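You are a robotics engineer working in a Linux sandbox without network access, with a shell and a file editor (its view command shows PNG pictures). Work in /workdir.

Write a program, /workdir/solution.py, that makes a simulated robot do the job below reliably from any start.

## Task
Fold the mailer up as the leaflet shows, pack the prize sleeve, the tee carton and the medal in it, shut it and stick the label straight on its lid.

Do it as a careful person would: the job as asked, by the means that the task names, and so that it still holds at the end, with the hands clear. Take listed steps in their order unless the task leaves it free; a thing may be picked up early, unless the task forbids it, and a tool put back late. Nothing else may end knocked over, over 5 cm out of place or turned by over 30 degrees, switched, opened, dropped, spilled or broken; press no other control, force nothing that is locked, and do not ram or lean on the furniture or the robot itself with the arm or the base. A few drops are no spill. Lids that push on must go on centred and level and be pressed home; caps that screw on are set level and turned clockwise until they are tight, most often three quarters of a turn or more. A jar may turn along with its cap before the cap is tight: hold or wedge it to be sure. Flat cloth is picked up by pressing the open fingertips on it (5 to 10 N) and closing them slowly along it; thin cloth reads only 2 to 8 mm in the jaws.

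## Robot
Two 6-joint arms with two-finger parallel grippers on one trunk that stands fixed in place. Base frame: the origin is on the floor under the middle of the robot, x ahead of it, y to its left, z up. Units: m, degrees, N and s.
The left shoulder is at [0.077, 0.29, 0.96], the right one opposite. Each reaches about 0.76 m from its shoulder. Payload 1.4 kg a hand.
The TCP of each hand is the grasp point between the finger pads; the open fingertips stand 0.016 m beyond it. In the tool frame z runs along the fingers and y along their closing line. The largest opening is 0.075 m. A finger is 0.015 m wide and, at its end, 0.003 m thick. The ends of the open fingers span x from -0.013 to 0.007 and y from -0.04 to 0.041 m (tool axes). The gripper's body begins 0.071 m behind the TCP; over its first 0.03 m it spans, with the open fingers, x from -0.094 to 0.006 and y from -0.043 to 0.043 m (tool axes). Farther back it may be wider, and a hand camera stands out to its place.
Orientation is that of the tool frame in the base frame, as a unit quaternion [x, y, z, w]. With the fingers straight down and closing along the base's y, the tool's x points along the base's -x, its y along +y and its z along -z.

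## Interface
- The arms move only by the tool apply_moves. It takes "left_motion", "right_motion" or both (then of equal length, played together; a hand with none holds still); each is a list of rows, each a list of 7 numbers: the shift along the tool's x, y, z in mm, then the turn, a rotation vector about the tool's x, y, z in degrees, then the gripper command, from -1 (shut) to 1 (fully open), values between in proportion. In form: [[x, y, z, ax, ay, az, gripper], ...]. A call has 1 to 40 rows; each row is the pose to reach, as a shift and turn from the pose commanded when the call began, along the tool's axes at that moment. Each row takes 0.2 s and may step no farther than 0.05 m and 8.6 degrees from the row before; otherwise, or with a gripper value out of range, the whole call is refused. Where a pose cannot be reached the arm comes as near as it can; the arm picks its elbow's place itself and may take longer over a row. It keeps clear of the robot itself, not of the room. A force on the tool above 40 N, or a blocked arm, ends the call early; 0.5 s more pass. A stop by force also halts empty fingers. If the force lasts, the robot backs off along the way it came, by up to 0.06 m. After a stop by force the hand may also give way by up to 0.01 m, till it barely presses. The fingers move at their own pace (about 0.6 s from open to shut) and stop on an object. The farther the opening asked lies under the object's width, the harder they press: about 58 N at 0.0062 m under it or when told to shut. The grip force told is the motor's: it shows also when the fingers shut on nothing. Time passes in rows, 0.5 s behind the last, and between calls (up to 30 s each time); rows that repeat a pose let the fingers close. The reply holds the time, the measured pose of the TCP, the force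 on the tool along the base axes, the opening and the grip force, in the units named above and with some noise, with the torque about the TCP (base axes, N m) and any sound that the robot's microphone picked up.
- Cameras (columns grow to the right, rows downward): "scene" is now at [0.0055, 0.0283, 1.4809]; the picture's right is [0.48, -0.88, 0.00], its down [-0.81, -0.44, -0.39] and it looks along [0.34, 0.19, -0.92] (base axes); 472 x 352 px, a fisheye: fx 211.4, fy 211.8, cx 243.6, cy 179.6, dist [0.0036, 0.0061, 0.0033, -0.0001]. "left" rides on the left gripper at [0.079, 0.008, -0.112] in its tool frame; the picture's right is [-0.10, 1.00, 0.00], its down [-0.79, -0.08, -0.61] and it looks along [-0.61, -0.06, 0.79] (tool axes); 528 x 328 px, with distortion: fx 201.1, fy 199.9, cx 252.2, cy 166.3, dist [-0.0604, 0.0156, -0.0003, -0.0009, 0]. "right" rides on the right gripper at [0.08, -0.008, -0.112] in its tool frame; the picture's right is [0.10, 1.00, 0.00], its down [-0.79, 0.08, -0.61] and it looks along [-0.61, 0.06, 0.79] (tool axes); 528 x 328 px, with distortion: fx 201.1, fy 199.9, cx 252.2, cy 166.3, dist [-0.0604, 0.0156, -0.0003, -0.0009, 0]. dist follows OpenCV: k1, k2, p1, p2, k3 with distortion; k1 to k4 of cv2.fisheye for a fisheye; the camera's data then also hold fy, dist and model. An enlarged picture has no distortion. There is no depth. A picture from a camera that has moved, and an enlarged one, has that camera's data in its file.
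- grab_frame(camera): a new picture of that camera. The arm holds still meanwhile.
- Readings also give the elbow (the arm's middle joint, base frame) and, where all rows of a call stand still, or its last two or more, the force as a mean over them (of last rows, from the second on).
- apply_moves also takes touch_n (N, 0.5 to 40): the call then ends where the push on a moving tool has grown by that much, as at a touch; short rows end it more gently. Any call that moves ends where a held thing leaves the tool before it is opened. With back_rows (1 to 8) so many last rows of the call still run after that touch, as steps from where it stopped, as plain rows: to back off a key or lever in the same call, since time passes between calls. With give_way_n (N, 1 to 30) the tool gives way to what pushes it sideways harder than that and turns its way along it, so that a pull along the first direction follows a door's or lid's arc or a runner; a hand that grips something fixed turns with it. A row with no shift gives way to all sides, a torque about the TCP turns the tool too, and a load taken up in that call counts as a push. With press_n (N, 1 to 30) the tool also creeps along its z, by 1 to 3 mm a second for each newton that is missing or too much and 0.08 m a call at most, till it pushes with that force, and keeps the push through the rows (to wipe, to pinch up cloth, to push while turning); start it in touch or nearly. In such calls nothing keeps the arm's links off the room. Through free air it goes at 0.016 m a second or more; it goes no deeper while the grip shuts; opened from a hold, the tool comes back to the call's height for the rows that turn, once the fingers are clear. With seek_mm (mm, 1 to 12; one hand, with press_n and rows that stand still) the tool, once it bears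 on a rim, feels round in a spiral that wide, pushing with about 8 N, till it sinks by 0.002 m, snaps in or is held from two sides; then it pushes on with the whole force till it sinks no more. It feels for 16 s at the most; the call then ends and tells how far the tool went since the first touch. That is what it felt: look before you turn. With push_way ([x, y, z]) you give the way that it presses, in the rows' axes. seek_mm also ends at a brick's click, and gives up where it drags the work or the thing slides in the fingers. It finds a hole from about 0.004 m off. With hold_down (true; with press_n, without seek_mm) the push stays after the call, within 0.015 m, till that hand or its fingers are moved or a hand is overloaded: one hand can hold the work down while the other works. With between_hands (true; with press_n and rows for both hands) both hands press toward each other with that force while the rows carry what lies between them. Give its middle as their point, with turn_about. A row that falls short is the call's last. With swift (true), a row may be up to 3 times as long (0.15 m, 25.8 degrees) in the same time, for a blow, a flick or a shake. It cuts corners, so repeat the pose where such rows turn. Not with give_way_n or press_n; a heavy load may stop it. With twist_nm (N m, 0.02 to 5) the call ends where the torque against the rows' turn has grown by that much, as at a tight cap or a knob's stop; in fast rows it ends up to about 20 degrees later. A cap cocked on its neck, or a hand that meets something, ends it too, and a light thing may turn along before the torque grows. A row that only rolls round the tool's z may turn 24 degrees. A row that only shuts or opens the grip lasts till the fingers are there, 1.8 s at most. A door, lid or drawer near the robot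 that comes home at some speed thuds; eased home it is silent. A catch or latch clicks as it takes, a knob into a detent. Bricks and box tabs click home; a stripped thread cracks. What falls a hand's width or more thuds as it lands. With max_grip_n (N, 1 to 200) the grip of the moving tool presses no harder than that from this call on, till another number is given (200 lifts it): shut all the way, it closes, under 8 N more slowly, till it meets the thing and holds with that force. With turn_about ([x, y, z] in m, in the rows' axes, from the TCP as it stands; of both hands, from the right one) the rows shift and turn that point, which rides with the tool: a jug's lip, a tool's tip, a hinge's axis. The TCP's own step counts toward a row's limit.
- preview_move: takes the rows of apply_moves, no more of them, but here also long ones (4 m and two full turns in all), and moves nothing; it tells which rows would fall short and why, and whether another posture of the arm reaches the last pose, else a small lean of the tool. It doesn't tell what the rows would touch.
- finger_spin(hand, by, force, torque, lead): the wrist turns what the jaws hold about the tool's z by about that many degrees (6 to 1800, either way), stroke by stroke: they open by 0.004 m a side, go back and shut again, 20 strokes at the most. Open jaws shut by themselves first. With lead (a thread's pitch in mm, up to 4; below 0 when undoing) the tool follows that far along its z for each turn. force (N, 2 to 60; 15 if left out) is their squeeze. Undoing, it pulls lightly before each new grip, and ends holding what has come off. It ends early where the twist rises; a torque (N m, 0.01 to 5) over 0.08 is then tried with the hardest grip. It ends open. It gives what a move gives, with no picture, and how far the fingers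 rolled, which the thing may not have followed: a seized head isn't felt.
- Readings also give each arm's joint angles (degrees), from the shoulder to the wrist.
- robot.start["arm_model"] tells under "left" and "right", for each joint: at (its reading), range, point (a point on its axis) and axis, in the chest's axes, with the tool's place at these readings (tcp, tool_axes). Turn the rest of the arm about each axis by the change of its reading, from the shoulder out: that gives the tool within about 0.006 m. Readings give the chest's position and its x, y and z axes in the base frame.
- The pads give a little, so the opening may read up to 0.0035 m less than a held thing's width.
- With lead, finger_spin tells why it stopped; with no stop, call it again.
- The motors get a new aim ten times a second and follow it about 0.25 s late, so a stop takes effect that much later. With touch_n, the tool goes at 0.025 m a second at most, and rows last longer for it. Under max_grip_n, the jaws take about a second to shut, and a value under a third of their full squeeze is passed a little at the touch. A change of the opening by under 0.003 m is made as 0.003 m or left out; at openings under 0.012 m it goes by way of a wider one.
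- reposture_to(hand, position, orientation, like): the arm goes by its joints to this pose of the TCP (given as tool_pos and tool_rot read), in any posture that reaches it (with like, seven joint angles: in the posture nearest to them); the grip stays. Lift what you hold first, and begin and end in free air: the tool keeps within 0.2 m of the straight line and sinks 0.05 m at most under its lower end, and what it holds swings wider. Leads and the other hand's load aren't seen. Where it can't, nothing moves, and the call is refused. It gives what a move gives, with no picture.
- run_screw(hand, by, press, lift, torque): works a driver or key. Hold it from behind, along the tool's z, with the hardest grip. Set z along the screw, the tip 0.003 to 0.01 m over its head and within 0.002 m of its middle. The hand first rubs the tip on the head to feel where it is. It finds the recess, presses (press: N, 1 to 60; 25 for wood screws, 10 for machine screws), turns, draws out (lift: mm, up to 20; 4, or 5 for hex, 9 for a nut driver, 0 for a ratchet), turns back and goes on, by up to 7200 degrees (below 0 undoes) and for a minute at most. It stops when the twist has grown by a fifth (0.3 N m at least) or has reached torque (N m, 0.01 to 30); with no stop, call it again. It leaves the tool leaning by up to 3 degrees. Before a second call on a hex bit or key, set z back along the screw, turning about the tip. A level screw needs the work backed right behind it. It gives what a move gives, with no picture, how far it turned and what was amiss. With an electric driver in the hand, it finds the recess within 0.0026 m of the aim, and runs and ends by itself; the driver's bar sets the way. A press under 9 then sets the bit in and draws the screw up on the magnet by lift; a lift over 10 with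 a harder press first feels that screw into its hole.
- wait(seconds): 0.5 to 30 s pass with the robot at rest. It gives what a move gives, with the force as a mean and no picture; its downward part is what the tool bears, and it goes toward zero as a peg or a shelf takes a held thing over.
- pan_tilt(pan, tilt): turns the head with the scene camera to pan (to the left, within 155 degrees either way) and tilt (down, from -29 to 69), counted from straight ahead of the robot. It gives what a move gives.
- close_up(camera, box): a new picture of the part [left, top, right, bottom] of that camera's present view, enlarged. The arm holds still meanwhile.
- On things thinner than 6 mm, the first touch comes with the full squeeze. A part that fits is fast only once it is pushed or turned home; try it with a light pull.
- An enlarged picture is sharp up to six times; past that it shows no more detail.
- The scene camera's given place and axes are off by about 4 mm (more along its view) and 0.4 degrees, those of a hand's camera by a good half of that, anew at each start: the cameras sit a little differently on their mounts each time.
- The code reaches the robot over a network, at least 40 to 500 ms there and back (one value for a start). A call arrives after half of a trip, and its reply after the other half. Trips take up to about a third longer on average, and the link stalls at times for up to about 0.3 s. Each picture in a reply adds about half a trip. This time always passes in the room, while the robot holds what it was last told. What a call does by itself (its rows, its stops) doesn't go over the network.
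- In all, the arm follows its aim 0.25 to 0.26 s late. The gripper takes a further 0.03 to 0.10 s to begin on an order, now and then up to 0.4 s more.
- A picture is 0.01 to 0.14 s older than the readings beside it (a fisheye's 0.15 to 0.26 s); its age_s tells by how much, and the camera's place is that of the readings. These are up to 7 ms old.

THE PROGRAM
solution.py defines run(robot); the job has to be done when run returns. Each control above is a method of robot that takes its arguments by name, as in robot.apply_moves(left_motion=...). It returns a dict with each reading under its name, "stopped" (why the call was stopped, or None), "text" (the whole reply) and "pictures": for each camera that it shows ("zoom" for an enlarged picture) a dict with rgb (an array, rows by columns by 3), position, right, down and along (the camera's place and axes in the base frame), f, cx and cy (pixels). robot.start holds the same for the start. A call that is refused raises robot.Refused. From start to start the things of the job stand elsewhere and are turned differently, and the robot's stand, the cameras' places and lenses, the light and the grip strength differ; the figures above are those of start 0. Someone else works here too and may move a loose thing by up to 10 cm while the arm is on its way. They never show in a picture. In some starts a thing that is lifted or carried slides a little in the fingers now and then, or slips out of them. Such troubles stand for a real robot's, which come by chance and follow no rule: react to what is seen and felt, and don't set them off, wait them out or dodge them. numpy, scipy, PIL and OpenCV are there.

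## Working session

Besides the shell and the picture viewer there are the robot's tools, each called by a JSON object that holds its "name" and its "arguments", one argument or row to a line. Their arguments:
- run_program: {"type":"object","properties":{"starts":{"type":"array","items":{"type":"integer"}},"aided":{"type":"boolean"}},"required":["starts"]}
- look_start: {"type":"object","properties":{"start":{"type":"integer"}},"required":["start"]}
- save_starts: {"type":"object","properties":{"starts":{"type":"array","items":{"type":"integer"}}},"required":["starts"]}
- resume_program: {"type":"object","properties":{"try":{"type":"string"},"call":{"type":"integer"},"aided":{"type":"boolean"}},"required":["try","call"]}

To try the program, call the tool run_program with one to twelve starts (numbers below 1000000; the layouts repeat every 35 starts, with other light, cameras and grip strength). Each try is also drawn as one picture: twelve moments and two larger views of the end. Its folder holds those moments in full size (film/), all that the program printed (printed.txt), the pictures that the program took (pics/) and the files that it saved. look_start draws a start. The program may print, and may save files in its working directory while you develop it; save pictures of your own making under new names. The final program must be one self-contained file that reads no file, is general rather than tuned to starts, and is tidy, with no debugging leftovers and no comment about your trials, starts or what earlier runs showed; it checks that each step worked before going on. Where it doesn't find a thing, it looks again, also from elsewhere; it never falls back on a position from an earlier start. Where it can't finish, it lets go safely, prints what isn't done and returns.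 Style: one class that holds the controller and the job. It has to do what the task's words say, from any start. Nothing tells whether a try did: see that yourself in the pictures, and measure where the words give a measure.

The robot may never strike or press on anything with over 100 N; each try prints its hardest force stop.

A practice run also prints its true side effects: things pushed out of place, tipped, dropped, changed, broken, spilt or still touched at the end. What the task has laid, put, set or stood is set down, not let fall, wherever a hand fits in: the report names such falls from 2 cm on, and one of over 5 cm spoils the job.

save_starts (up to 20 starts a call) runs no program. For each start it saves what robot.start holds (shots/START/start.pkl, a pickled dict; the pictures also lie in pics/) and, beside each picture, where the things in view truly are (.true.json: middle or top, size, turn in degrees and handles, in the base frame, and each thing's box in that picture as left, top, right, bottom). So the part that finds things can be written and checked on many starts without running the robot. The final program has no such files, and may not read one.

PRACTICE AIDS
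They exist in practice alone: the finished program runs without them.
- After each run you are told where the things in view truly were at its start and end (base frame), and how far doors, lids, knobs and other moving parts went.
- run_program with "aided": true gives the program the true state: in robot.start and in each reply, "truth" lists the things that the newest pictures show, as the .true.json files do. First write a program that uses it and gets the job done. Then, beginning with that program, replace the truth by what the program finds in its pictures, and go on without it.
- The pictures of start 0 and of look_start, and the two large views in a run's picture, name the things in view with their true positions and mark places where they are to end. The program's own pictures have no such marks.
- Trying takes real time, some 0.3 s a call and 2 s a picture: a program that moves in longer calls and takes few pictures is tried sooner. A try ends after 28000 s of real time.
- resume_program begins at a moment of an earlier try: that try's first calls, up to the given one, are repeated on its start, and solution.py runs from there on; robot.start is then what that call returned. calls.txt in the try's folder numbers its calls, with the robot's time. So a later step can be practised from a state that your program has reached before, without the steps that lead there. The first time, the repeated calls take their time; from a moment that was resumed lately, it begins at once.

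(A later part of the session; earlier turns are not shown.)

{"name": "run_program", "arguments": {
  "starts": [164,165,166,167,168,169,170,171],
  "aided": true
}}

```text
start 164: the program ran to its end; ended at 1275 s after 550 calls; force stops 0; side effects: none; picture: runs/109_start164/film.png
truly, at the start (base frame, m): mailer middle [0.376, 0.159, 0.741], turned -79.0 degrees; prize sleeve middle [0.642, 0.316, 0.761], turned 171.0 degrees; mailer inside top [0.38, 0.16, 0.743], turned -79.0 degrees; tee carton middle [0.494, 0.42, 0.749], turned -131.0 degrees; medal middle [0.391, -0.204, 0.749], turned 170.0 degrees; label middle [0.519, -0.158, 0.804], turned -105.0 degrees; mailer right front ear middle [0.322, 0.045, 0.741], turned to -0.0 degrees (shut 90.0, open 0.0); mailer right inner wall middle [0.411, -0.012, 0.741], turned to -0.0 degrees (shut 90.0, open 0.0); mailer right wall top middle [0.404, 0.018, 0.741], turned to -0.0 degrees (shut 90.0, open 0.0); mailer right outer wall middle [0.398, 0.049, 0.741], turned to -0.0 degrees (shut 90.0, open 0.0); mailer front wall middle [0.301, 0.144, 0.741], turned to 0.0 degrees (shut 90.0, open 0.0); mailer right back ear middle [0.471, 0.075, 0.741], turned to 0.0 degrees (shut 90.0, open 0.0); mailer left inner wall middle [0.342, 0.33, 0.741], turned to -0.0 degrees (shut 90.0, open 0.0); mailer left front ear middle [0.282, 0.243, 0.741], turned to -0.0 degrees (shut 90.0, open 0.0); mailer back wall middle [0.452, 0.174, 0.741], turned to -0.0 degrees (shut 90.0, open 0.0); mailer left wall top middle [0.348, 0.3, 0.741], turned to -0.0 degrees (shut 90.0, open 0.0)
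truly, at the end (base frame, m): mailer middle [0.378, -0.005, 0.741], turned -92.0 degrees; label middle [0.384, -0.022, 0.798], turned -91.0 degrees; mailer right wall top middle [0.375, -0.085, 0.798], turned to 94.8 degrees (shut 90.0, open 0.0); mailer right front ear middle [0.347, -0.084, 0.769], turned to 89.4 degrees (shut 90.0, open 0.0); mailer left wall top middle [0.38, 0.075, 0.798], turned to 94.6 degrees (shut 90.0, open 0.0); mailer left front ear middle [0.352, 0.076, 0.769], turned to 89.4 degrees (shut 90.0, open 0.0); mailer right outer wall middle [0.375, -0.088, 0.77], turned to 89.5 degrees (shut 90.0, open 0.0)
truly, parts that move: mailer right front ear turns from 90 (shut) to 0 (open) degrees: -0 at the start, -25.2 to 144.8 on the way, 89.4 at the end; mailer right inner wall turns from 90 (shut) to 0 (open) degrees: -0 at the start, -1.8 to 109.9 on the way, 84.5 at the end; mailer right wall top turns from 90 (shut) to 0 (open) degrees: -0 at the start, -0.2 to 108.7 on the way, 94.8 at the end; mailer right outer wall turns from 90 (shut) to 0 (open) degrees: -0 at the start, -2.3 to 90.4 on the way, 89.5 at the end; mailer front wall turns from 90 (shut) to 0 (open) degrees: 0 at the start, 0 to 147.1 on the way, 89.2 at the end; mailer right back ear turns from 90 (shut) to 0 (open) degrees: 0 at the start, -1.4 to 137.4 on the way, 89.4 at the end; mailer left inner wall turns from 90 (shut) to 0 (open) degrees: -0 at the start, -0.1 to 109.8 on the way, 84.7 at the end; mailer left front ear turns from 90 (shut) to 0 (open) degrees: -0 at the start, -25.2 to 143.5 on the way, 89.4 at the end
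The mailer is folded, packed, shut and labelled.

start 165: the program ran to its end; ended at 1353 s after 531 calls; force stops 0; side effects: none; picture: runs/109_start165/film.png
truly, at the start (base frame, m): mailer middle [0.323, 0.035, 0.741], turned -108.0 degrees; prize sleeve middle [0.514, 0.254, 0.761], turned 112.0 degrees; mailer inside top [0.327, 0.034, 0.743], turned -108.0 degrees; tee carton middle [0.365, 0.297, 0.749], turned -141.0 degrees; medal middle [0.298, -0.239, 0.749], turned -46.0 degrees; label middle [0.469, -0.234, 0.804], turned -119.0 degrees; mailer right wall top middle [0.278, -0.102, 0.741], turned to -0.0 degrees (shut 90.0, open 0.0); mailer right outer wall middle [0.288, -0.072, 0.741], turned to -0.0 degrees (shut 90.0, open 0.0); mailer right inner wall middle [0.268, -0.131, 0.741], turned to -0.0 degrees (shut 90.0, open 0.0); mailer right back ear middle [0.363, -0.085, 0.741], turned to 0.0 degrees (shut 90.0, open 0.0); mailer right front ear middle [0.219, -0.038, 0.741], turned to -0.0 degrees (shut 90.0, open 0.0); mailer right lid wing middle [0.44, -0.101, 0.741], turned to 0.0 degrees (shut 90.0, open 0.0); mailer front wall middle [0.249, 0.059, 0.741], turned to 0.0 degrees (shut 90.0, open 0.0); mailer back wall middle [0.397, 0.01, 0.741], turned to -0.0 degrees (shut 90.0, open 0.0); mailer left front ear middle [0.282, 0.155, 0.741], turned to -0.0 degrees (shut 90.0, open 0.0); mailer lid middle [0.469, -0.013, 0.741], turned to -0.0 degrees (shut 90.0, open 0.0)
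truly, at the end (base frame, m): mailer middle [0.416, 0.041, 0.741], turned -82.0 degrees; label middle [0.426, 0.025, 0.798], turned -81.0 degrees; label block middle [0.493, -0.248, 0.772], turned -119.0 degrees; mailer left wall top middle [0.405, 0.12, 0.798], turned to 94.7 degrees (shut 90.0, open 0.0); mailer left front ear middle [0.377, 0.116, 0.769], turned to 89.4 degrees (shut 90.0, open 0.0); mailer left outer wall middle [0.404, 0.123, 0.77], turned to 89.5 degrees (shut 90.0, open 0.0); mailer left inner wall middle [0.405, 0.116, 0.77], turned to 84.5 degrees (shut 90.0, open 0.0); mailer left lid wing middle [0.407, 0.113, 0.776], turned to 88.9 degrees (shut 90.0, open 0.0)
truly, parts that move: mailer right wall top turns from 90 (shut) to 0 (open) degrees: -0 at the start, -0.2 to 102.1 on the way, 94.7 at the end; mailer right outer wall turns from 90 (shut) to 0 (open) degrees: -0 at the start, -1.1 to 90.5 on the way, 89.5 at the end; mailer right inner wall turns from 90 (shut) to 0 (open) degrees: -0 at the start, -0 to 109.6 on the way, 84.5 at the end; mailer right back ear turns from 90 (shut) to 0 (open) degrees: 0 at the start, -1.4 to 137.4 on the way, 89.4 at the end; mailer right front ear turns from 90 (shut) to 0 (open) degrees: -0 at the start, -26.2 to 144.3 on the way, 89.4 at the end; mailer right lid wing turns from 90 (shut) to 0 (open) degrees: 0 at the start, -1.4 to 145 on the way, 88.9 at the end; mailer front wall turns from 90 (shut) to 0 (open) degrees: 0 at the start, 0 to 147.5 on the way, 89.1 at the end; mailer back wall turns from 90 (shut) to 0 (open) degrees: -0 at the start, -0 to 137.5 on the way, 91.3 at the end
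The mailer is folded, packed, shut and labelled.

start 166: the program ran to its end; ended at 1421 s after 609 calls; force stops 0; side effects: none; picture: runs/109_start166/film.png
truly, at the start (base frame, m): mailer middle [0.493, 0.099, 0.741], turned 55.0 degrees; prize sleeve middle [0.476, 0.328, 0.761], turned -128.0 degrees; mailer inside top [0.489, 0.102, 0.743], turned 55.0 degrees; tee carton middle [0.322, 0.353, 0.749], turned -156.0 degrees; medal middle [0.46, -0.233, 0.749], turned 72.0 degrees; label middle [0.595, -0.072, 0.804], turned -79.0 degrees; mailer lid middle [0.367, 0.188, 0.741], turned to -0.0 degrees (shut 90.0, open 0.0); mailer tuck flap middle [0.309, 0.23, 0.741], turned to -0.0 degrees (shut 90.0, open 0.0); mailer left inner wall middle [0.391, -0.043, 0.741], turned to -0.0 degrees (shut 90.0, open 0.0); mailer left lid wing middle [0.314, 0.113, 0.741], turned to 0.0 degrees (shut 90.0, open 0.0); mailer right lid wing middle [0.421, 0.264, 0.741], turned to 0.0 degrees (shut 90.0, open 0.0); mailer back wall middle [0.429, 0.144, 0.741], turned to -0.0 degrees (shut 90.0, open 0.0); mailer left wall top middle [0.409, -0.018, 0.741], turned to -0.0 degrees (shut 90.0, open 0.0); mailer left back ear middle [0.372, 0.061, 0.741], turned to 0.0 degrees (shut 90.0, open 0.0); mailer left outer wall middle [0.428, 0.008, 0.741], turned to -0.0 degrees (shut 90.0, open 0.0); mailer right back ear middle [0.489, 0.226, 0.741], turned to 0.0 degrees (shut 90.0, open 0.0)
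truly, at the end (base frame, m): mailer middle [0.389, 0.011, 0.741], turned -89.0 degrees; label middle [0.397, -0.005, 0.798], turned -88.0 degrees; mailer left wall top middle [0.388, 0.091, 0.798], turned to 94.7 degrees (shut 90.0, open 0.0); mailer left front ear middle [0.36, 0.091, 0.769], turned to 89.4 degrees (shut 90.0, open 0.0); mailer left outer wall middle [0.388, 0.095, 0.77], turned to 89.5 degrees (shut 90.0, open 0.0); mailer left inner wall middle [0.388, 0.087, 0.77], turned to 84.5 degrees (shut 90.0, open 0.0); mailer left lid wing middle [0.389, 0.083, 0.776], turned to 88.9 degrees (shut 90.0, open 0.0)
truly, parts that move: mailer lid turns from 90 (shut) to 0 (open) degrees: -0 at the start, -3 to 91.5 on the way, 91.4 at the end; mailer tuck flap turns from 90 (shut) to 0 (open) degrees: -0 at the start, -12.2 to 140.6 on the way, 88.1 at the end; mailer left inner wall turns from 90 (shut) to 0 (open) degrees: -0 at the start, -1.4 to 104.1 on the way, 84.5 at the end; mailer left lid wing turns from 90 (shut) to 0 (open) degrees: 0 at the start, -22.3 to 143.4 on the way, 88.9 at the end; mailer right lid wing turns from 90 (shut) to 0 (open) degrees: 0 at the start, -1.5 to 144.4 on the way, 88.9 at the end; mailer back wall turns from 90 (shut) to 0 (open) degrees: -0 at the start, -0 to 137.9 on the way, 91.3 at the end; mailer left wall top turns from 90 (shut) to 0 (open) degrees: -0 at the start, -1.2 to 108.3 on the way, 94.7 at the end; mailer left back ear turns from 90 (shut) to 0 (open) degrees: 0 at the start, -3 to 138.9 on the way, 89.4 at the end
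retry 491 folding the left wing : the mailer was moved
retry 511 folding the left wing : the mailer was moved
The mailer is folded, packed, shut and labelled.

start 167: the program ran to its end; ended at 1215 s after 535 calls; force stops 0; side effects: none; picture: runs/109_start167/film.png
truly, at the start (base frame, m): mailer middle [0.392, 0.021, 0.741], turned -72.0 degrees; prize sleeve middle [0.576, 0.208, 0.761], turned -176.0 degrees; mailer inside top [0.396, 0.023, 0.743], turned -72.0 degrees; tee carton middle [0.444, 0.247, 0.749], turned -17.0 degrees; medal middle [0.428, -0.296, 0.749], turned -150.0 degrees; label middle [0.552, -0.197, 0.804], turned -61.0 degrees; mailer left inner wall middle [0.337, 0.187, 0.741], turned to -0.0 degrees (shut 90.0, open 0.0); mailer left wall top middle [0.347, 0.158, 0.741], turned to -0.0 degrees (shut 90.0, open 0.0); mailer left outer wall middle [0.357, 0.128, 0.741], turned to -0.0 degrees (shut 90.0, open 0.0); mailer left back ear middle [0.432, 0.141, 0.741], turned to 0.0 degrees (shut 90.0, open 0.0)
truly, at the end (base frame, m): mailer middle [0.407, 0.003, 0.741], turned -91.0 degrees; label middle [0.415, -0.02, 0.798], turned -91.0 degrees; mailer right wall top middle [0.405, -0.077, 0.798], turned to 94.7 degrees (shut 90.0, open 0.0); mailer right front ear middle [0.377, -0.076, 0.769], turned to 89.4 degrees (shut 90.0, open 0.0)
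truly, parts that move: mailer left inner wall turns from 90 (shut) to 0 (open) degrees: -0 at the start, -0 to 109.3 on the way, 84.5 at the end; mailer left wall top turns from 90 (shut) to 0 (open) degrees: -0 at the start, -0 to 98.3 on the way, 94.7 at the end; mailer left outer wall turns from 90 (shut) to 0 (open) degrees: -0 at the start, -3.4 to 90.4 on the way, 89.5 at the end; mailer left back ear turns from 90 (shut) to 0 (open) degrees: 0 at the start, -1.4 to 137.3 on the way, 89.4 at the end; mailer left front ear turns from 90 (shut) to 0 (open) degrees: -0 at the start, -25.1 to 145.1 on the way, 89.4 at the end; mailer right front ear turns from 90 (shut) to 0 (open) degrees: -0 at the start, -25.1 to 145.1 on the way, 89.4 at the end; mailer right inner wall turns from 90 (shut) to 0 (open) degrees: -0 at the start, -0.1 to 109.8 on the way, 84.5 at the end; mailer left lid wing turns from 90 (shut) to 0 (open) degrees: 0 at the start, -12.3 to 144.2 on the way, 88.9 at the end
retry 67 folding the front wall : the right hand holds 0.0 mm instead of 49 mm
The mailer is folded, packed, shut and labelled.

start 168: the program ran to its end; ended at 1233 s after 529 calls; force stops 0; side effects: none; picture: runs/109_start168/film.png
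truly, at the start (base frame, m): mailer middle [0.448, 0.033, 0.741], turned -75.0 degrees; prize sleeve middle [0.767, 0.338, 0.761], turned 171.0 degrees; mailer inside top [0.452, 0.034, 0.743], turned -75.0 degrees; tee carton middle [0.507, 0.377, 0.749], turned -82.0 degrees; medal middle [0.521, -0.267, 0.749], turned 23.0 degrees; label middle [0.566, -0.138, 0.804], turned -104.0 degrees; mailer left wall top middle [0.412, 0.172, 0.741], turned to -0.0 degrees (shut 90.0, open 0.0); mailer left front ear middle [0.349, 0.111, 0.741], turned to -0.0 degrees (shut 90.0, open 0.0); mailer left inner wall middle [0.404, 0.202, 0.741], turned to -0.0 degrees (shut 90.0, open 0.0); mailer left outer wall middle [0.42, 0.141, 0.741], turned to -0.0 degrees (shut 90.0, open 0.0); mailer left back ear middle [0.496, 0.15, 0.741], turned to 0.0 degrees (shut 90.0, open 0.0); mailer front wall middle [0.374, 0.013, 0.741], turned to 0.0 degrees (shut 90.0, open 0.0); mailer back wall middle [0.523, 0.053, 0.741], turned to -0.0 degrees (shut 90.0, open 0.0); mailer left lid wing middle [0.573, 0.162, 0.741], turned to 0.0 degrees (shut 90.0, open 0.0); mailer right front ear middle [0.401, -0.084, 0.741], turned to -0.0 degrees (shut 90.0, open 0.0); mailer lid middle [0.597, 0.072, 0.741], turned to -0.0 degrees (shut 90.0, open 0.0)
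truly, at the end (base frame, m): mailer middle [0.42, -0.023, 0.741], turned -93.0 degrees; label middle [0.425, -0.039, 0.798], turned -92.0 degrees; mailer right wall top middle [0.416, -0.103, 0.798], turned to 94.8 degrees (shut 90.0, open 0.0); mailer right front ear middle [0.388, -0.102, 0.769], turned to 89.4 degrees (shut 90.0, open 0.0); mailer right outer wall middle [0.416, -0.107, 0.77], turned to 89.5 degrees (shut 90.0, open 0.0)
truly, parts that move: mailer left wall top turns from 90 (shut) to 0 (open) degrees: -0 at the start, -0 to 101.1 on the way, 94.8 at the end; mailer left front ear turns from 90 (shut) to 0 (open) degrees: -0 at the start, -25.1 to 143.7 on the way, 89.4 at the end; mailer left inner wall turns from 90 (shut) to 0 (open) degrees: -0 at the start, -0.1 to 108.8 on the way, 84.5 at the end; mailer left outer wall turns from 90 (shut) to 0 (open) degrees: -0 at the start, -1.7 to 90.4 on the way, 89.5 at the end; mailer left back ear turns from 90 (shut) to 0 (open) degrees: 0 at the start, -1 to 137.9 on the way, 89.4 at the end; mailer front wall turns from 90 (shut) to 0 (open) degrees: 0 at the start, 0 to 147.2 on the way, 89.1 at the end; mailer back wall turns from 90 (shut) to 0 (open) degrees: -0 at the start, -0.2 to 136.9 on the way, 91.3 at the end; mailer left lid wing turns from 90 (shut) to 0 (open) degrees: 0 at the start, -12.4 to 144.1 on the way, 88.9 at the end
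The mailer is folded, packed, shut and labelled.

start 169: the program ran to its end; ended at 1303 s after 529 calls; force stops 0; side effects: none; picture: runs/109_start169/film.png
truly, at the start (base frame, m): mailer middle [0.356, -0.069, 0.741], turned -121.0 degrees; prize sleeve middle [0.582, 0.193, 0.761], turned -126.0 degrees; mailer inside top [0.359, -0.072, 0.743], turned -121.0 degrees; tee carton middle [0.366, 0.225, 0.749], turned 141.0 degrees; medal middle [0.452, -0.317, 0.749], turned -150.0 degrees; label middle [0.567, -0.298, 0.804], turned -88.0 degrees; mailer left front ear middle [0.343, 0.056, 0.741], turned to -0.0 degrees (shut 90.0, open 0.0); mailer left outer wall middle [0.414, 0.027, 0.741], turned to -0.0 degrees (shut 90.0, open 0.0); mailer front wall middle [0.29, -0.03, 0.741], turned to 0.0 degrees (shut 90.0, open 0.0); mailer left wall top middle [0.43, 0.054, 0.741], turned to -0.0 degrees (shut 90.0, open 0.0); mailer left inner wall middle [0.446, 0.08, 0.741], turned to -0.0 degrees (shut 90.0, open 0.0); mailer left back ear middle [0.473, -0.022, 0.741], turned to 0.0 degrees (shut 90.0, open 0.0); mailer back wall middle [0.423, -0.109, 0.741], turned to -0.0 degrees (shut 90.0, open 0.0); mailer right front ear middle [0.239, -0.117, 0.741], turned to -0.0 degrees (shut 90.0, open 0.0); mailer right outer wall middle [0.298, -0.166, 0.741], turned to -0.0 degrees (shut 90.0, open 0.0); mailer left lid wing middle [0.535, -0.069, 0.741], turned to 0.0 degrees (shut 90.0, open 0.0)
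truly, at the end (base frame, m): mailer middle [0.418, 0.048, 0.741], turned -79.0 degrees; label middle [0.425, 0.03, 0.798], turned -78.0 degrees; mailer left wall top middle [0.402, 0.127, 0.798], turned to 94.2 degrees (shut 90.0, open 0.0); mailer left front ear middle [0.375, 0.121, 0.769], turned to 89.4 degrees (shut 90.0, open 0.0); mailer left outer wall middle [0.402, 0.13, 0.77], turned to 89.5 degrees (shut 90.0, open 0.0); mailer left inner wall middle [0.403, 0.123, 0.77], turned to 85.1 degrees (shut 90.0, open 0.0); mailer left lid wing middle [0.405, 0.119, 0.776], turned to 88.9 degrees (shut 90.0, open 0.0)
truly, parts that move: mailer left front ear turns from 90 (shut) to 0 (open) degrees: -0 at the start, -24.7 to 145 on the way, 89.4 at the end; mailer left outer wall turns from 90 (shut) to 0 (open) degrees: -0 at the start, -2.1 to 90.4 on the way, 89.5 at the end; mailer front wall turns from 90 (shut) to 0 (open) degrees: 0 at the start, 0 to 147 on the way, 89.1 at the end; mailer left wall top turns from 90 (shut) to 0 (open) degrees: -0 at the start, -0.3 to 102.2 on the way, 94.2 at the end; mailer left inner wall turns from 90 (shut) to 0 (open) degrees: -0 at the start, -0 to 110.7 on the way, 85.1 at the end; mailer left back ear turns from 90 (shut) to 0 (open) degrees: 0 at the start, -3 to 137.3 on the way, 89.4 at the end; mailer back wall turns from 90 (shut) to 0 (open) degrees: -0 at the start, -0 to 138 on the way, 91.3 at the end; mailer right front ear turns from 90 (shut) to 0 (open) degrees: -0 at the start, -24.7 to 144.9 on the way, 89.4 at the end
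The mailer is folded, packed, shut and labelled.

start 170: the program ran to its end; ended at 330 s after 152 calls; force stops 0; side effects: none; picture: runs/109_start170/film.png
truly, at the start (base frame, m): mailer middle [0.269, 0.039, 0.741], turned -91.0 degrees; prize sleeve middle [0.471, 0.275, 0.761], turned 7.0 degrees; mailer inside top [0.273, 0.039, 0.743], turned -91.0 degrees; tee carton middle [0.308, 0.345, 0.749], turned 149.0 degrees; medal middle [0.26, -0.24, 0.749], turned -134.0 degrees; label middle [0.516, -0.263, 0.804], turned -101.0 degrees; mailer right back ear middle [0.344, -0.063, 0.741], turned to 0.0 degrees (shut 90.0, open 0.0); mailer left back ear middle [0.346, 0.139, 0.741], turned to 0.0 degrees (shut 90.0, open 0.0); mailer right outer wall middle [0.268, -0.073, 0.741], turned to -0.0 degrees (shut 90.0, open 0.0); mailer right wall top middle [0.267, -0.105, 0.741], turned to -0.0 degrees (shut 90.0, open 0.0); mailer left lid wing middle [0.423, 0.13, 0.741], turned to 0.0 degrees (shut 90.0, open 0.0); mailer right inner wall middle [0.267, -0.136, 0.741], turned to -0.0 degrees (shut 90.0, open 0.0); mailer left outer wall middle [0.27, 0.151, 0.741], turned to -0.0 degrees (shut 90.0, open 0.0); mailer left wall top middle [0.27, 0.183, 0.741], turned to -0.0 degrees (shut 90.0, open 0.0); mailer right lid wing middle [0.421, -0.055, 0.741], turned to 0.0 degrees (shut 90.0, open 0.0); mailer left inner wall middle [0.271, 0.214, 0.741], turned to -0.0 degrees (shut 90.0, open 0.0)
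truly, at the end (base frame, m): mailer middle [0.269, 0.039, 0.741], turned -91.0 degrees; prize sleeve middle [0.461, 0.484, 0.761], turned 0.0 degrees; mailer inside top [0.273, 0.039, 0.743], turned -91.0 degrees; tee carton middle [0.344, 0.445, 0.749], turned 149.0 degrees; medal middle [0.549, 0.396, 0.749], turned -29.0 degrees; label middle [0.516, -0.263, 0.804], turned -101.0 degrees; mailer left inner wall middle [0.271, 0.214, 0.741], turned to -0.0 degrees (shut 90.0, open 0.0); mailer left wall top middle [0.27, 0.183, 0.741], turned to -0.0 degrees (shut 90.0, open 0.0); mailer left outer wall middle [0.27, 0.151, 0.741], turned to -0.0 degrees (shut 90.0, open 0.0); mailer right inner wall middle [0.267, -0.136, 0.741], turned to -0.0 degrees (shut 90.0, open 0.0); mailer left front ear middle [0.194, 0.141, 0.741], turned to -0.0 degrees (shut 90.0, open 0.0); mailer left back ear middle [0.346, 0.139, 0.741], turned to 0.0 degrees (shut 90.0, open 0.0); mailer right wall top middle [0.267, -0.105, 0.741], turned to -0.0 degrees (shut 90.0, open 0.0); label block middle [0.543, -0.268, 0.772], turned -101.0 degrees; mailer right outer wall middle [0.268, -0.073, 0.741], turned to -0.0 degrees (shut 90.0, open 0.0); mailer left lid wing middle [0.423, 0.13, 0.741], turned to 0.0 degrees (shut 90.0, open 0.0)
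truly, parts that move: mailer right back ear turns from 90 (shut) to 0 (open) degrees: 0 at the start, 0 to 0 on the way, 0 at the end; mailer left back ear turns from 90 (shut) to 0 (open) degrees: 0 at the start, 0 to 0 on the way, 0 at the end; mailer right outer wall turns from 90 (shut) to 0 (open) degrees: -0 at the start, -0 to -0 on the way, -0 at the end; mailer right wall top turns from 90 (shut) to 0 (open) degrees: -0 at the start, -0 to -0 on the way, -0 at the end; mailer left lid wing turns from 90 (shut) to 0 (open) degrees: 0 at the start, 0 to 0 on the way, 0 at the end; mailer right inner wall turns from 90 (shut) to 0 (open) degrees: -0 at the start, -0 to -0 on the way, -0 at the end; mailer left outer wall turns from 90 (shut) to 0 (open) degrees: -0 at the start, -0 to -0 on the way, -0 at the end; mailer left wall top turns from 90 (shut) to 0 (open) degrees: -0 at the start, -0 to -0 on the way, -0 at the end
retry 110 folding the front wall : a move was cut short (out of reach)
retry 120 folding the front wall : a move was cut short (out of reach)
retry 131 folding the front wall : a move was cut short (out of reach)
retry 142 folding the front wall : a move was cut short (out of reach)
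retry 152 folding the front wall : a move was cut short (out of reach)
Gave up folding the front wall: a move was cut short (out of reach). Not done: folding the front wall, bending a back ear, folding the back wall, folding the left ears, folding the right ears, folding the left side wall, folding the right side wall, packing the sleeve, packing the tee carton, packing the medal, folding the left wing, folding the right wing, folding the flap, shutting the lid, laying the label on, pressing the label down.

start 171: the program ran to its end; ended at 1305 s after 560 calls; force stops 0; side effects: none; picture: runs/109_start171/film.png
truly, at the start (base frame, m): mailer middle [0.349, -0.109, 0.741], turned -91.0 degrees; prize sleeve middle [0.277, 0.179, 0.761], turned -85.0 degrees; mailer inside top [0.353, -0.109, 0.743], turned -91.0 degrees; tee carton middle [0.428, 0.141, 0.749], turned -21.0 degrees; medal middle [0.337, -0.367, 0.749], turned 175.0 degrees; label middle [0.46, -0.349, 0.804], turned -119.0 degrees; mailer left front ear middle [0.274, -0.006, 0.741], turned to -0.0 degrees (shut 90.0, open 0.0); mailer right wall top middle [0.347, -0.252, 0.741], turned to -0.0 degrees (shut 90.0, open 0.0); mailer right inner wall middle [0.347, -0.283, 0.741], turned to -0.0 degrees (shut 90.0, open 0.0); mailer right front ear middle [0.272, -0.209, 0.741], turned to -0.0 degrees (shut 90.0, open 0.0); mailer right outer wall middle [0.348, -0.221, 0.741], turned to -0.0 degrees (shut 90.0, open 0.0); mailer left wall top middle [0.351, 0.035, 0.741], turned to -0.0 degrees (shut 90.0, open 0.0); mailer left inner wall middle [0.351, 0.066, 0.741], turned to -0.0 degrees (shut 90.0, open 0.0); mailer left outer wall middle [0.35, 0.003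, 0.741], turned to -0.0 degrees (shut 90.0, open 0.0); mailer right back ear middle [0.424, -0.211, 0.741], turned to 0.0 degrees (shut 90.0, open 0.0); mailer front wall middle [0.272, -0.108, 0.741], turned to 0.0 degrees (shut 90.0, open 0.0)
truly, at the end (base frame, m): mailer middle [0.401, 0.02, 0.741], turned -92.0 degrees; label middle [0.406, 0.002, 0.798], turned -91.0 degrees; label block middle [0.485, -0.362, 0.772], turned -119.0 degrees; mailer left wall top middle [0.404, 0.1, 0.798], turned to 94.7 degrees (shut 90.0, open 0.0); mailer left front ear middle [0.375, 0.101, 0.769], turned to 89.4 degrees (shut 90.0, open 0.0); mailer left outer wall middle [0.404, 0.103, 0.77], turned to 89.5 degrees (shut 90.0, open 0.0); mailer left inner wall middle [0.403, 0.096, 0.77], turned to 84.5 degrees (shut 90.0, open 0.0); mailer left lid wing middle [0.405, 0.092, 0.776], turned to 88.9 degrees (shut 90.0, open 0.0)
truly, parts that move: mailer left front ear turns from 90 (shut) to 0 (open) degrees: -0 at the start, -24.9 to 144.3 on the way, 89.4 at the end; mailer right wall top turns from 90 (shut) to 0 (open) degrees: -0 at the start, -0.2 to 98.2 on the way, 94.7 at the end; mailer right inner wall turns from 90 (shut) to 0 (open) degrees: -0 at the start, -0.1 to 111.2 on the way, 84.6 at the end; mailer right front ear turns from 90 (shut) to 0 (open) degrees: -0 at the start, -24.9 to 145.4 on the way, 89.4 at the end; mailer right outer wall turns from 90 (shut) to 0 (open) degrees: -0 at the start, -0.1 to 90.4 on the way, 89.5 at the end; mailer left wall top turns from 90 (shut) to 0 (open) degrees: -0 at the start, -0 to 106 on the way, 94.7 at the end; mailer left inner wall turns from 90 (shut) to 0 (open) degrees: -0 at the start, -0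 to 109.1 on the way, 84.5 at the end; mailer left outer wall turns from 90 (shut) to 0 (open) degrees: -0 at the start, -1.8 to 90.4 on the way, 89.5 at the end
retry 98 folding the front wall : a move was cut short (out of reach)
retry 116 folding the front wall : a move was cut short (out of reach)
The mailer is folded, packed, shut and labelled.
```

```bash
cd /workdir && W=220 dev/lg 109_start170 60 125; echo; W=220 dev/lg 109_start171 60 135
```

```text
62 measure medal left [ 266.8 -240.5 135.4] err [ 6.8 -0.5 -0.6]
64 grip front>hold_down>shift>pick>clamp left 49.6
65 sight medal 145.78025557899892 
68 grip front>hold_down>shift>set_down left 49.6
72 watch [267.6 35.1 -90.4] m0.82 err [-1.4 -3.9 0.6] Rfe=6
72 shifted to [ 540. 400. -120.]
72 SHIFT tee carton [ 305.8 338.9 -120.6]
73 measure tee carton scene [ 306. 339.1 -120.4] err [-2. -5.9 0.6]
76 measure tee carton left [ 306.7 339.4 -120.8] err [-1.3 -5.6 0.2]
78 grip front>hold_down>shift>pick>clamp left 39.2
79 sight tee carton 142.62346249597022 
82 grip front>hold_down>shift>set_down left 39.2
86 watch [267.6 35.1 -90.4] m0.82 err [-1.4 -3.9 0.6] Rfe=7
86 shifted to [ 340. 440. -120.]
86 SHIFT sleeve [467.6 271.1 -83. ]
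87 measure sleeve scene [467.7 271.1 -83. ] err [-3.3 -3.9 0. ]
90 measure sleeve left [467.9 270. -83.6] err [-3.1 -5. -0.6]
92 grip front>hold_down>shift>pick>clamp left 42.4
93 sight sleeve 116.03927927268406 
96 grip front>hold_down>shift>set_down left 42.4
100 watch [267.6 35.1 -90.4] m0.82 err [-1.4 -3.9 0.6] Rfe=7
100 shifted to [460. 480. -90.]
104 ! front>hold_down>stage>push right (row 2: the arm would meet the robot's body; short by 0.016 m and 0.0 degrees)
105 ! front>hold_down>stage>push right (row 1: the arm would meet the robot's body; short by 0.041 m and 0.0 degrees)
110 watch [267. 35.2 -90.4] m0.83 err [-2. -3.8 0.6] F=33 Lfe=-4(-0)
110 FAILED folding the front wall : a move was cut short (out of reach)
110 == STEP 3 folding the front wall
115 ! front>hold_down>stage>push right (row 2: the arm would meet the robot's body; short by 0.023 m and 0.0 degrees)
120 watch [267.1 35.3 -90.5] m0.81 err [-1.9 -3.7 0.5] F=39 Lfe=-4(-0)
120 FAILED folding the front wall : a move was cut short (out of reach)
120 == STEP 3 folding the front wall
125 ! front>hold_down>stage>push right (row 2: the arm would meet the robot's body; short by 0.018 m and 0.0 degrees)

62 measure sleeve left [ 285.8 186.4 -175.4] err [ 8.8 7.4 -0.4]
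64 grip front>hold_down>shift>pick>clamp left 42.4
65 sight sleeve 127.96363613977408 
68 grip front>hold_down>shift>set_down left 42.4
72 watch [359.5 -99.5 -90.4] m0.80 err [10.5 9.5 0.6] 
72 shifted to [ 340. 460. -120.]
72 SHIFT tee carton [ 437. 149.4 -110.1]
73 measure tee carton scene [ 437. 149.4 -110.2] err [9. 8.4 0.8]
76 measure tee carton left [ 437. 149.4 -110.4] err [9. 8.4 0.6]
78 grip front>hold_down>shift>pick>clamp left 39.1
79 sight tee carton 132.09764552191243 
82 grip front>hold_down>shift>set_down left 39.1
86 watch [359.5 -99.4 -90.4] m0.81 err [10.5 9.6 0.6] 
86 shifted to [ 560. 380. -120.]
90 ! front>hold_down>stage>push right (row 7: the arm would meet the robot's body; short by 0.024 m and 5.0 degrees)
93 ! let_go>release>draw_off right (row 4: the arm would meet the robot's body; short by 0.023 m and 0.0 degrees)
94 ! let_go>release>draw_off right (row 4: the arm would meet the robot's body; short by 0.025 m and 0.0 degrees)
95 ! let_go>release>draw_off right (row 1: the arm would meet the robot's body; short by 0.004 m and 0.0 degrees)
96 ! let_go>release>draw_off right (row 1: the arm would meet the robot's body; short by 0.003 m and 0.0 degrees)
97 ! let_go>release>draw_off right (row 2: the arm would meet the robot's body; short by 0.025 m and 0.0 degrees)
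98 watch [ 363.8 -101.7 -89. ] m0.83 err [10.8 9.3 0. ] 
98 FAILED folding the front wall : a move was cut short (out of reach)
99 ! let_go>release>draw_off right (row 4: the arm would meet the robot's body; short by 0.024 m and 0.0 degrees)
100 ! let_go>release>draw_off right (row 1: the arm would meet the robot's body; short by 0.003 m and 0.0 degrees)
101 ! let_go>release>draw_off right (row 1: the arm would meet the robot's body; short by 0.004 m and 0.0 degrees)
102 ! let_go>release>draw_off right (row 1: the arm would meet the robot's body; short by 0.003 m and 0.0 degrees)
103 ! let_go>release>draw_off right (row 1: the arm would meet the robot's body; short by 0.024 m and 0.0 degrees)
104 ! let_go>release>draw_off right (row 4: the arm would meet the robot's body; short by 0.025 m and 0.0 degrees)
104 == STEP 3 folding the front wall
107 ! front>hold_down>stage>push>travel right (row 1: the arm would meet the robot's body; short by 0.028 m and 4.0 degrees)
110 ! let_go>release>draw_off right (row 4: the arm would meet the robot's body; short by 0.025 m and 0.0 degrees)
111 ! let_go>release>draw_off right (row 1: the arm would meet the robot's body; short by 0.003 m and 0.0 degrees)
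112 ! let_go>release>draw_off right (row 1: the arm would meet the robot's body; short by 0.003 m and 0.0 degrees)
113 ! let_go>release>draw_off right (row 2: the arm would meet the robot's body; short by 0.027 m and 0.0 degrees)
114 ! let_go>release>draw_off right (row 2: the arm would meet the robot's body; short by 0.003 m and 0.0 degrees)
115 ! let_go>release>draw_off right (row 2: the arm would meet the robot's body; short by 0.025 m and 0.0 degrees)
116 watch [ 363.9 -111.3 -85.7] m0.84 err [9.9 8.7 0.3] 
116 FAILED folding the front wall : a move was cut short (out of reach)
117 ! let_go>release>draw_off right (row 1: the arm would meet the robot's body; short by 0.004 m and 0.0 degrees)
118 ! let_go>release>draw_off right (row 1: the arm would meet the robot's body; short by 0.003 m and 0.0 degrees)
119 ! let_go>release>draw_off right (row 2: the arm would meet the robot's body; short by 0.027 m and 0.0 degrees)
120 ! let_go>release>draw_off right (row 1: the arm would meet the robot's body; short by 0.004 m and 0.0 degrees)
121 ! let_go>release>draw_off right (row 2: the arm would meet the robot's body; short by 0.003 m and 0.0 degrees)
122 ! let_go>release>draw_off right (row 1: the arm would meet the robot's body; short by 0.025 m and 0.0 degrees)
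123 ! let_go>release>draw_off right (row 1: the arm would meet the robot's body; short by 0.004 m and 0.0 degrees)
124 ! let_go>release>draw_off right (row 1: the arm would meet the robot's body; short by 0.003 m and 0.0 degrees)
125 ! let_go>release>draw_off right (row 2: the arm would meet the robot's body; short by 0.025 m and 0.0 degrees)
125 == STEP 3 folding the front wall
126 SHIFT medal [ 347.5 -356. -5.3]
127 measure medal scene None 
129 measure medal scene None 
133 measure medal scene [ 347.5 -356. -5.2] err [10.5 11. -0.2]
```

```bash
cd /workdir && cat src/g_plan.py; sed -n '/^def forward/,$p' src/a_base.py
```

```text
    # ------------------------------------------------------------ planning

    def room(self, points, things):
        """Distance from each point to the leaflet or the nearest of these things."""
        gaps = [sample(*self.leaflet, np.clip(points, -600, 1100)) if self.leaflet else np.full(points.shape[:-1], np.inf)]
        return np.min(gaps + [cuboid_distance(place, SIZES[name], points) for name, place in things.items() if name in SIZES], 0)

    def fixtures(self):
        return {'block': self.things['block']}

    def ease(self, hand, poses, places, things):
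        """How easily the hand takes all the poses at each place; below zero it cannot, or would touch something."""
        places = np.reshape(places, (-1, 3))
        ease = np.full(len(places), self.AMPLE)
        for pose in poses:
            live, (centres, radii) = ease > -self.AMPLE, hand_spheres(pose.width)
            tcp, tool, _, tip, _ = placed(hand, pose, places[live])
            gap = (self.room(tcp[:, None] + centres @ tool.swapaxes(1, 2), things) - radii).min(1)
            if pose.at[2] < 5:  # fingers that bear on the table need it under them
                gap = np.minimum(gap, (tcp + tool @ TIP)[:, 0] - abs(tool[:, 0, 1]) * pose.width / 2 - self.edge - 4)
            ease[live] = np.min([ease[live], reach_margin(hand, tcp, tool), gap / 2], 0)
        return ease

    def box_ease(self, folds, places):
        """The like for the mailer, which must stay off the fixtures and on the table."""
        places = np.reshape(places, (-1, 1, 3))
        points = to_world(places, outline_points(mailer_solids((0, 0, 0), folds), 35))
        gaps = [self.room(points, self.fixtures()).min(1), points[..., 0].min(1) - max(self.edge - 80, STAND[0]),
                places[:, 0, 0] - self.edge - 65]
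        return np.minimum(np.min(gaps, 0) / 2, self.AMPLE)

    def hold_ease(self, station, places, things):
        """The ease of each way to hold the mailer at each place, with regard to the working arm too."""
        (hand, work), = STATIONS[station].work.items()
        places, holder = np.reshape(places, (-1, 3)), OTHER[hand]
        worker = np.array([arm_points(hand, *placed(hand, pose, places)[:2], -pose.force[2]) for pose in work])

        def spare(pose):
            return arms_apart(worker, arm_points(holder, *placed(holder, pose, places)[:2], HOLDING)).min(0) / 3 - 3

        return np.array([np.min([self.ease(holder, poses, places, things), *map(spare, poses)], 0)
                         for poses in STATIONS[station].holds])

    def best_hold(self, station, place, things):
        return STATIONS[station].holds[self.hold_ease(station, place, things).argmax()]

    def fitness(self, station, places):
        """How well each place suits a station, in terms of ease."""
        (folds, work, holds), places = STATIONS[station], np.reshape(places, (-1, 3))
        tests = [partial(self.box_ease, folds)] + [partial(self.ease, *part, things=self.fixtures()) for part in work.items()]
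        tests += [lambda at: self.hold_ease(station, at, self.fixtures()).max(0)] * bool(holds)
        lack = np.zeros(len(places))
        for test in tests:
            live = lack < max(1.5 * self.AMPLE, lack.min() + 1)
            lack[live] = np.hypot(lack[live], self.AMPLE - test(places[live]))
        return self.AMPLE - lack

    def apart(self, a, b):
        return norm(wrap(np.subtract(a, b), np.array([1e4, 1e4, 360])) * self.LEVER)

    def way(self, start, goal, folds):
        """Places that lead the mailer from one place to another, turning either way and round what is between."""
        def cost(places):
            return len(places) + np.sum((self.AMPLE - self.box_ease(folds, places)) ** 2) / 4

        def path(swing, detour):
            keys = np.linspace(start, (*goal[:2], start[2] + swing), 5)[[0, 1, 3, 4]] + np.outer([0, 1, 1, 0], detour)
            return np.array([start, *through(keys * self.LEVER, 12) / self.LEVER])

        swing = wrap(goal[2] - start[2])
        swings = [swing, swing - np.copysign(360, swing)][:1 + (abs(swing) > 90)]
        return min((path(swing, (x, y, 0)) for swing in swings for x in (0, -25, 25, 50) for y in (0, 40, -40, 80, 130)), key=cost)

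    def plan(self):
        """Choose where the mailer stands for each part of the work, so that it is slid little."""
        grid = np.array(list(product(range(300, 541, 15), range(-120, 301, 20), range(-138, 1, 6))), float)
        trails, costs = [[self.box]], 0
        for station in STATIONS:
            fitness = self.fitness(station, grid)
            good = np.argsort(self.apart(grid, (410, 60, -70)) / 1000 - fitness)[:800]
            far = self.apart(grid[good, None], [trail[-1] for trail in trails])
            total = costs + far / 100 + (far > 0) - fitness[good, None]
            trails, costs = [trails[i] + [place] for i, place in zip(total.argmin(1), grid[good])], total.min(1)
        self.stations = dict(zip(STATIONS, trails[costs.argmin()][1:]))

    def used_space(self, first):
        """Balls that hold the mailer and the hands from a station on, as far as they come near the table."""
        place, folds, points, balls = self.box, self.folds, [], []
        for station, goal in list(self.stations.items())[list(STATIONS).index(first):]:
            points.extend(to_world(self.way(place, goal, folds)[:, None], outline_points(mailer_solids((0, 0, 0), folds), 30)))
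            place, (folds, work, holds) = goal, STATIONS[station]
            for hand in HANDS if holds else work:
                for pose in work.get(hand) or self.best_hold(station, place, self.fixtures()):
                    (tcp, tool), (centres, radii) = placed(hand, pose, place)[:2], hand_spheres(pose.width)
                    balls.append(np.c_[tcp + centres @ tool.T, radii])
        balls = np.vstack(balls + [np.insert(np.vstack(points), 3, 5, axis=1)])
        return balls[balls[:, 2] - balls[:, 3] < 70]

def forward(hand, q):
    """TCP, tool axes, and a point on and the direction of each joint's axis."""
    s = SIDE[hand]
    pivots = np.array([(60, 220), (80, 220), (80, 484), (325, 544), (399, 544), (399, 544), (565.3, 500)])
    pivots = np.insert(pivots, 1, -300 * s, axis=1)
    axes, tool = np.array([Z * s, Y, Y, Y, -Z * s, X * s]), turn(Y, 90)
    for i, angle in enumerate(q - np.array([0, 0, 90, 0, 90, 0])):
        rot = turn(axes[i], angle)
        pivots[i:], axes[i:], tool = (pivots[i:] - pivots[i]) @ rot.T + pivots[i], axes[i:] @ rot.T, rot @ tool
    return pivots[6], tool, pivots[:6], axes


def inverse(hand, tcp, tool):
    """Joint angles for a tool pose, or a stack of them; a pose too far off gives an elbow out of range."""
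    s, upper, fore = SIDE[hand], 264, np.hypot(245, 60)
    wrist = tcp + tool @ WRIST - (60, -300 * s, 220)
    azimuth = atan(wrist[..., 1], wrist[..., 0])
    local = turn(Z, -azimuth) @ tool
    yaw = np.degrees(np.arcsin(np.clip(local[..., 1, 2], -1, 1)))
    pitch = atan(-local[..., 2, 2], local[..., 0, 2])
    out, up = norm(wrist[..., :2]) - 20 - 74 * cos(pitch), wrist[..., 2] + 74 * sin(pitch)
    stretch = (out ** 2 + up ** 2 - upper ** 2 - fore ** 2) / (2 * upper * fore)
    bend = np.degrees(np.arccos(np.clip(stretch, -1, 1))) - 100 * np.maximum(stretch - 1, 0)
    shoulder = atan(out, up) - atan(fore * sin(bend), upper + fore * cos(bend))
    elbow = bend + atan(60, 245)
    rest = turn(Z, -yaw) @ turn(Y, -pitch) @ local
    return np.stack([s * azimuth, shoulder, elbow, wrap(pitch - shoulder - elbow + 90), 90 - s * yaw,
                     s * atan(rest[..., 2, 1], rest[..., 1, 1])], -1)


def reach_margin(hand, tcp, tool):
    """Degrees left to the nearest joint limit, or the like for the room between the hand and the robot's stand."""
    q = inverse(hand, tcp, tool)
    margin = np.minimum(q - JOINT_RANGE[0], JOINT_RANGE[1] - q).min(-1)
    for centre, radius in ((WRIST, 52), (WRIST + 90 * Z, 63), (CAMERA_MOUNT, 30), (0 * Z, 30)):
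        beyond = (tcp + tool @ centre)[..., ::2] - STAND
        margin = np.minimum(margin, (norm(np.maximum(beyond, 0)) - radius) / 3)
    return margin


def nearest_joints(hand, tcp, tool, tip):
    """Joint angles within their ranges; at a limit the tool leans, but its tip keeps its place."""
    q, limits = inverse(hand, tcp, tool), JOINT_RANGE + [[1], [-1]]
    for _ in range(4 * (q != np.clip(q, *limits)).any()):
        q = np.clip(q, *limits)
        at, rot, pivots, axes = forward(hand, q)
        slopes = np.c_[np.radians(np.cross(axes, at + rot @ tip - pivots)), axes / 3].T
        q += lsq_linear(slopes, np.r_[tcp - at + (tool - rot) @ tip, vector_of(tool @ rot.T) / 3], np.clip(limits - q, -9, 9)).x
    return q


def arm_points(hand, tcp, tool, push=0):
    """Points from the middle of the upper arm to the wrist, as they are commanded for a downward push."""
    q = inverse(hand, tcp, tool)
    plane, pitches = turn(Z, SIDE[hand] * q[..., 0]), np.cumsum(q[..., 1:4], -1) - (0, atan(60, 245), 0)
    shoulder, spans = (60, -300 * SIDE[hand], 220) + 20 * plane[..., 0], (264, 252, 74) * sin(pitches)
    levers = np.sum((tcp - shoulder) * plane[..., 0], -1, keepdims=True) - np.cumsum(spans, -1) + spans
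    links = plane[..., None, :, :] @ turn(Y, pitches + np.cumsum(push * levers / STIFFNESS[1:4], -1)) @ Z
    lengths = np.clip(np.subtract.outer([134, 199, 264, 356, 446, 516, 553, 590], [0, 264, 516]), 0, (264, 252, 74))
    return shoulder[..., None, :] + lengths @ links


def arms_apart(one, other):
    """The room between two arms' points beyond what the robot insists on."""
    return (norm(one[..., None, :] - other[..., None, :, :]) - ARM_GUARD).min((-2, -1))


def error_basis(hand, q):
    """True less read tool pose (shift, turn) for a unit of each joint offset, sag, base and camera error."""
    tcp, tool, pivots, axes = forward(hand, q)

    def twist(axis, point):
        return np.r_[np.radians(np.cross(axis, tcp - point)), axis]

    centres = np.vstack([(pivots[1:4] + pivots[2:5]) / 2, pivots[4] + np.outer([10, 70], tool[:, 2])])
    joints = [twist(axis, pivot) for axis, pivot in zip(axes, pivots)]
    sag = [joints[i] * (LINK_WEIGHTS[i - 1:] @ np.cross(Z, centres[i - 1:] - pivots[i]) @ axes[i]) / 1000
           for i in range(1, 5)]
    base = [*np.eye(6)[:3], twist(X, pivots[1]), twist(Y, pivots[1])]
    camera = [np.r_[axis, 0, 0, 0] for axis in tool.T] + [twist(axis, tcp + tool @ CAMERA_MOUNT) for axis in tool.T]
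    return np.array(joints + sag + base + camera).T


def hand_spheres(width):
    """Centres (tool axes) and radii of balls that make up a hand."""
    fingers = [(x, s * (width / 2 + r / 2), 16 - back, r) for s in (-1, 1)
               for back, r in ((5, 7), (20, 9), (40, 13), (64, 18)) for x in (7 - r / 2, r / 2 - 13 - 0.7 * back)]
    body = [(x, y, -90, 26) for x in (-74, -44, -14) for y in (-22, 22)] + [(-44, 0, z, 40) for z in (-130, -166, -200)]
    balls = np.array(fingers + body + [(18, 0, -126, 15), (44, 0, -126, 15), (84, 0, -118, 30)])
    return balls[:, :3], balls[:, 3]


# ---------------------------------------------------------------- the things

CARD = 2.7
EAR = [(80, 52), (88, 54.5), (124, 55.5), (124, 88), (99.5, 102.5), (80, 104)]
FLAP = [(66.5, 200.6), (66.5, 228), (64.5, 238), (59.5, 245), (52, 250), (43, 251.5)]
FRONT = [(0, -96), (7, -98.5), (10.5, -106), (80, -106), (80, -104), (80, -52), (80, -49)]
BACK = [(80, 49), (80, 52), (80, 104), (80, 106.3), (72, 106.3)]
LID = [(72, 106.3), (72, 108), (72, 194), (72, 200.6), (66.5, 200.6)]


def both_halves(half):
    return half + [(-x, y) for x, y in half[::-1] if x]


# name: parent, a point on the crease, outline in the flat blank; those from 'outer' on are there twice
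PANELS = {
    'floor': (None, None, both_halves([(83.3, -49), (83.3, 49)])),
    'front': ('floor', -49 * Y, both_halves(FRONT)),
    'back': ('floor', 49 * Y, both_halves(BACK)),
    'lid': ('back', 106.3 * Y, both_halves(LID)),
    'flap': ('lid', 200.6 * Y, both_halves(FLAP)),
    'outer': ('floor', 83.3 * X, [(83.3, -50.3), (140.3, -50.3), (140.3, 50.3), (83.3, 50.3)]),
    'top': ('outer', 140.3 * X, [(140.3, -46.3), (147.2, -46.3), (147.2, 46.3), (140.3, 46.3)]),
    'inner': ('top', 147.2 * X, [(147.2, -46.3), (201, -43.3), (201, 43.3), (147.2, 46.3)]),
    'front ear': ('front', 80 * X, [(x, -y) for x, y in EAR[::-1]]),
    'back ear': ('back', 80 * X, EAR),
    'wing': ('lid', 72 * X, [(72, 108), (90, 115), (103, 126), (119, 148), (119, 177), (72, 194)]),
}
MIDDLE_PANELS = list(PANELS)[:5]
SIZES = {'sleeve': (43, 88, 43), 'tee carton': (40, 76, 18), 'medal': (50, 50, 18), 'block': (84, 104, 64),
         'open box': (245, 125, 205), 'shut box': (170, 102, 60)}
PRIZES = ('sleeve', 'tee carton', 'medal')
LABEL = np.array([(28, -36, 0), (28, 36, 0), (-28, 36, 0), (-28, -36, 0)])
LABEL_GRIP = -23 * Y
BLOCK_BEHIND_LABEL = 15 * Y  # the block's size includes the label's free end


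def crease(panel, hand):
    """Name of a panel's fold angle on that hand's side."""
    return panel if panel in MIDDLE_PANELS else f'{hand} {panel}'


def panel_frame(panel, folds):
    """Rotation and shift that take a panel from the flat blank to where these fold angles put it."""
    parent, hinge, _ = PANELS[panel]
    if parent is None:
        return np.eye(3), CARD / 2 * Z
    rot, shift = panel_frame(parent, folds)
    own = turn(np.array([hinge[1], -hinge[0], 0]) / norm(hinge), folds.get(panel, 0))
    return rot @ own, shift + rot @ (hinge - own @ hinge)


def chain(panel):
    """The panels that lead from the floor to this one."""
    return chain(PANELS[panel][0]) + [panel] if PANELS[panel][0] else []


def folded(panel, angles):
    """A panel's frame for the last fold angles of its chain; those before them lie flat."""
    return panel_frame(panel, dict(zip(chain(panel)[::-1], np.atleast_1d(angles)[::-1])))


def panel_faces(panel):
    """The two printed faces of a flat panel and the faces of its cut edges, all wound anticlockwise."""
    outline = np.insert(np.array(PANELS[panel][2], float), 2, 0, axis=1)
    hinges = [hinge for name, (parent, hinge, _) in PANELS.items() if parent and panel in (name, parent)]
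    up = CARD / 2 * Z
    faces = [(outline + up, 1), (outline[::-1] - up, 1)]
    for a, b in zip(outline, np.roll(outline, -1, 0)):
        if not any(np.allclose(abs(np.array([a, b]) @ hinge), hinge @ hinge) for hinge in hinges):
            faces.append((np.array([a - up, b - up, b + up, a + up]), 0))
    return faces


FACES = {panel: panel_faces(panel) for panel in PANELS}


def mailer_solids(place, folds, panels=PANELS):
    """Each panel's faces (corners, whether printed) in the world."""
    solids = []
    for hand in HANDS:
        own = {panel: folds.get(crease(panel, hand), 0) for panel in PANELS}
        axes = turn(Z, place[2]) * (SIDE[hand], 1, 1)
        for panel in panels:
            if hand == 'right' or panel not in MIDDLE_PANELS:
                rot, shift = panel_frame(panel, own)
                rot, shift = (axes @ rot).T, axes @ shift + (place[0], place[1], 0)
                solids.append([(face[::SIDE[hand]] @ rot + shift, printed) for face, printed in FACES[panel]])
    return solids


def thing_solids(name, place, base=0, slope=0):
    """A prize's faces, or the label's, which may slope down from where it is held."""
    if name == 'label':
        corners = (LABEL - LABEL_GRIP) @ turn(X, slope) + LABEL_GRIP + (base or SIZES['block'][2]) * Z
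        return [[(to_world(place, corners), 1)]]
    width, length, height = SIZES[name]
    low = to_world(place, [(x * width / 2, y * length / 2, base) for x, y in both_halves([(1, -1), (1, 1)])])
    high = low + height * Z
    return [[(high, 1)] + [(np.array([low[i - 1], low[i], high[i], high[i - 1]]), 1) for i in range(4)]]


def outline_points(solids, pitch=12):
    """Points along the rim of each solid's first face, and along a rim half that size."""
    rims = [np.array(through([*solid[0][0], solid[0][0][0]], pitch)) for solid in solids]
    return np.vstack(rims + [(rim[::2] + rim.mean(0)) / 2 for rim in rims])


def cuboid_distance(place, size, points):
    beyond = abs(to_local(place, points)) - (size[0] / 2, size[1] / 2, size[2])
    return norm(np.maximum(beyond, 0)) + np.minimum(beyond.max(-1), 0)
```

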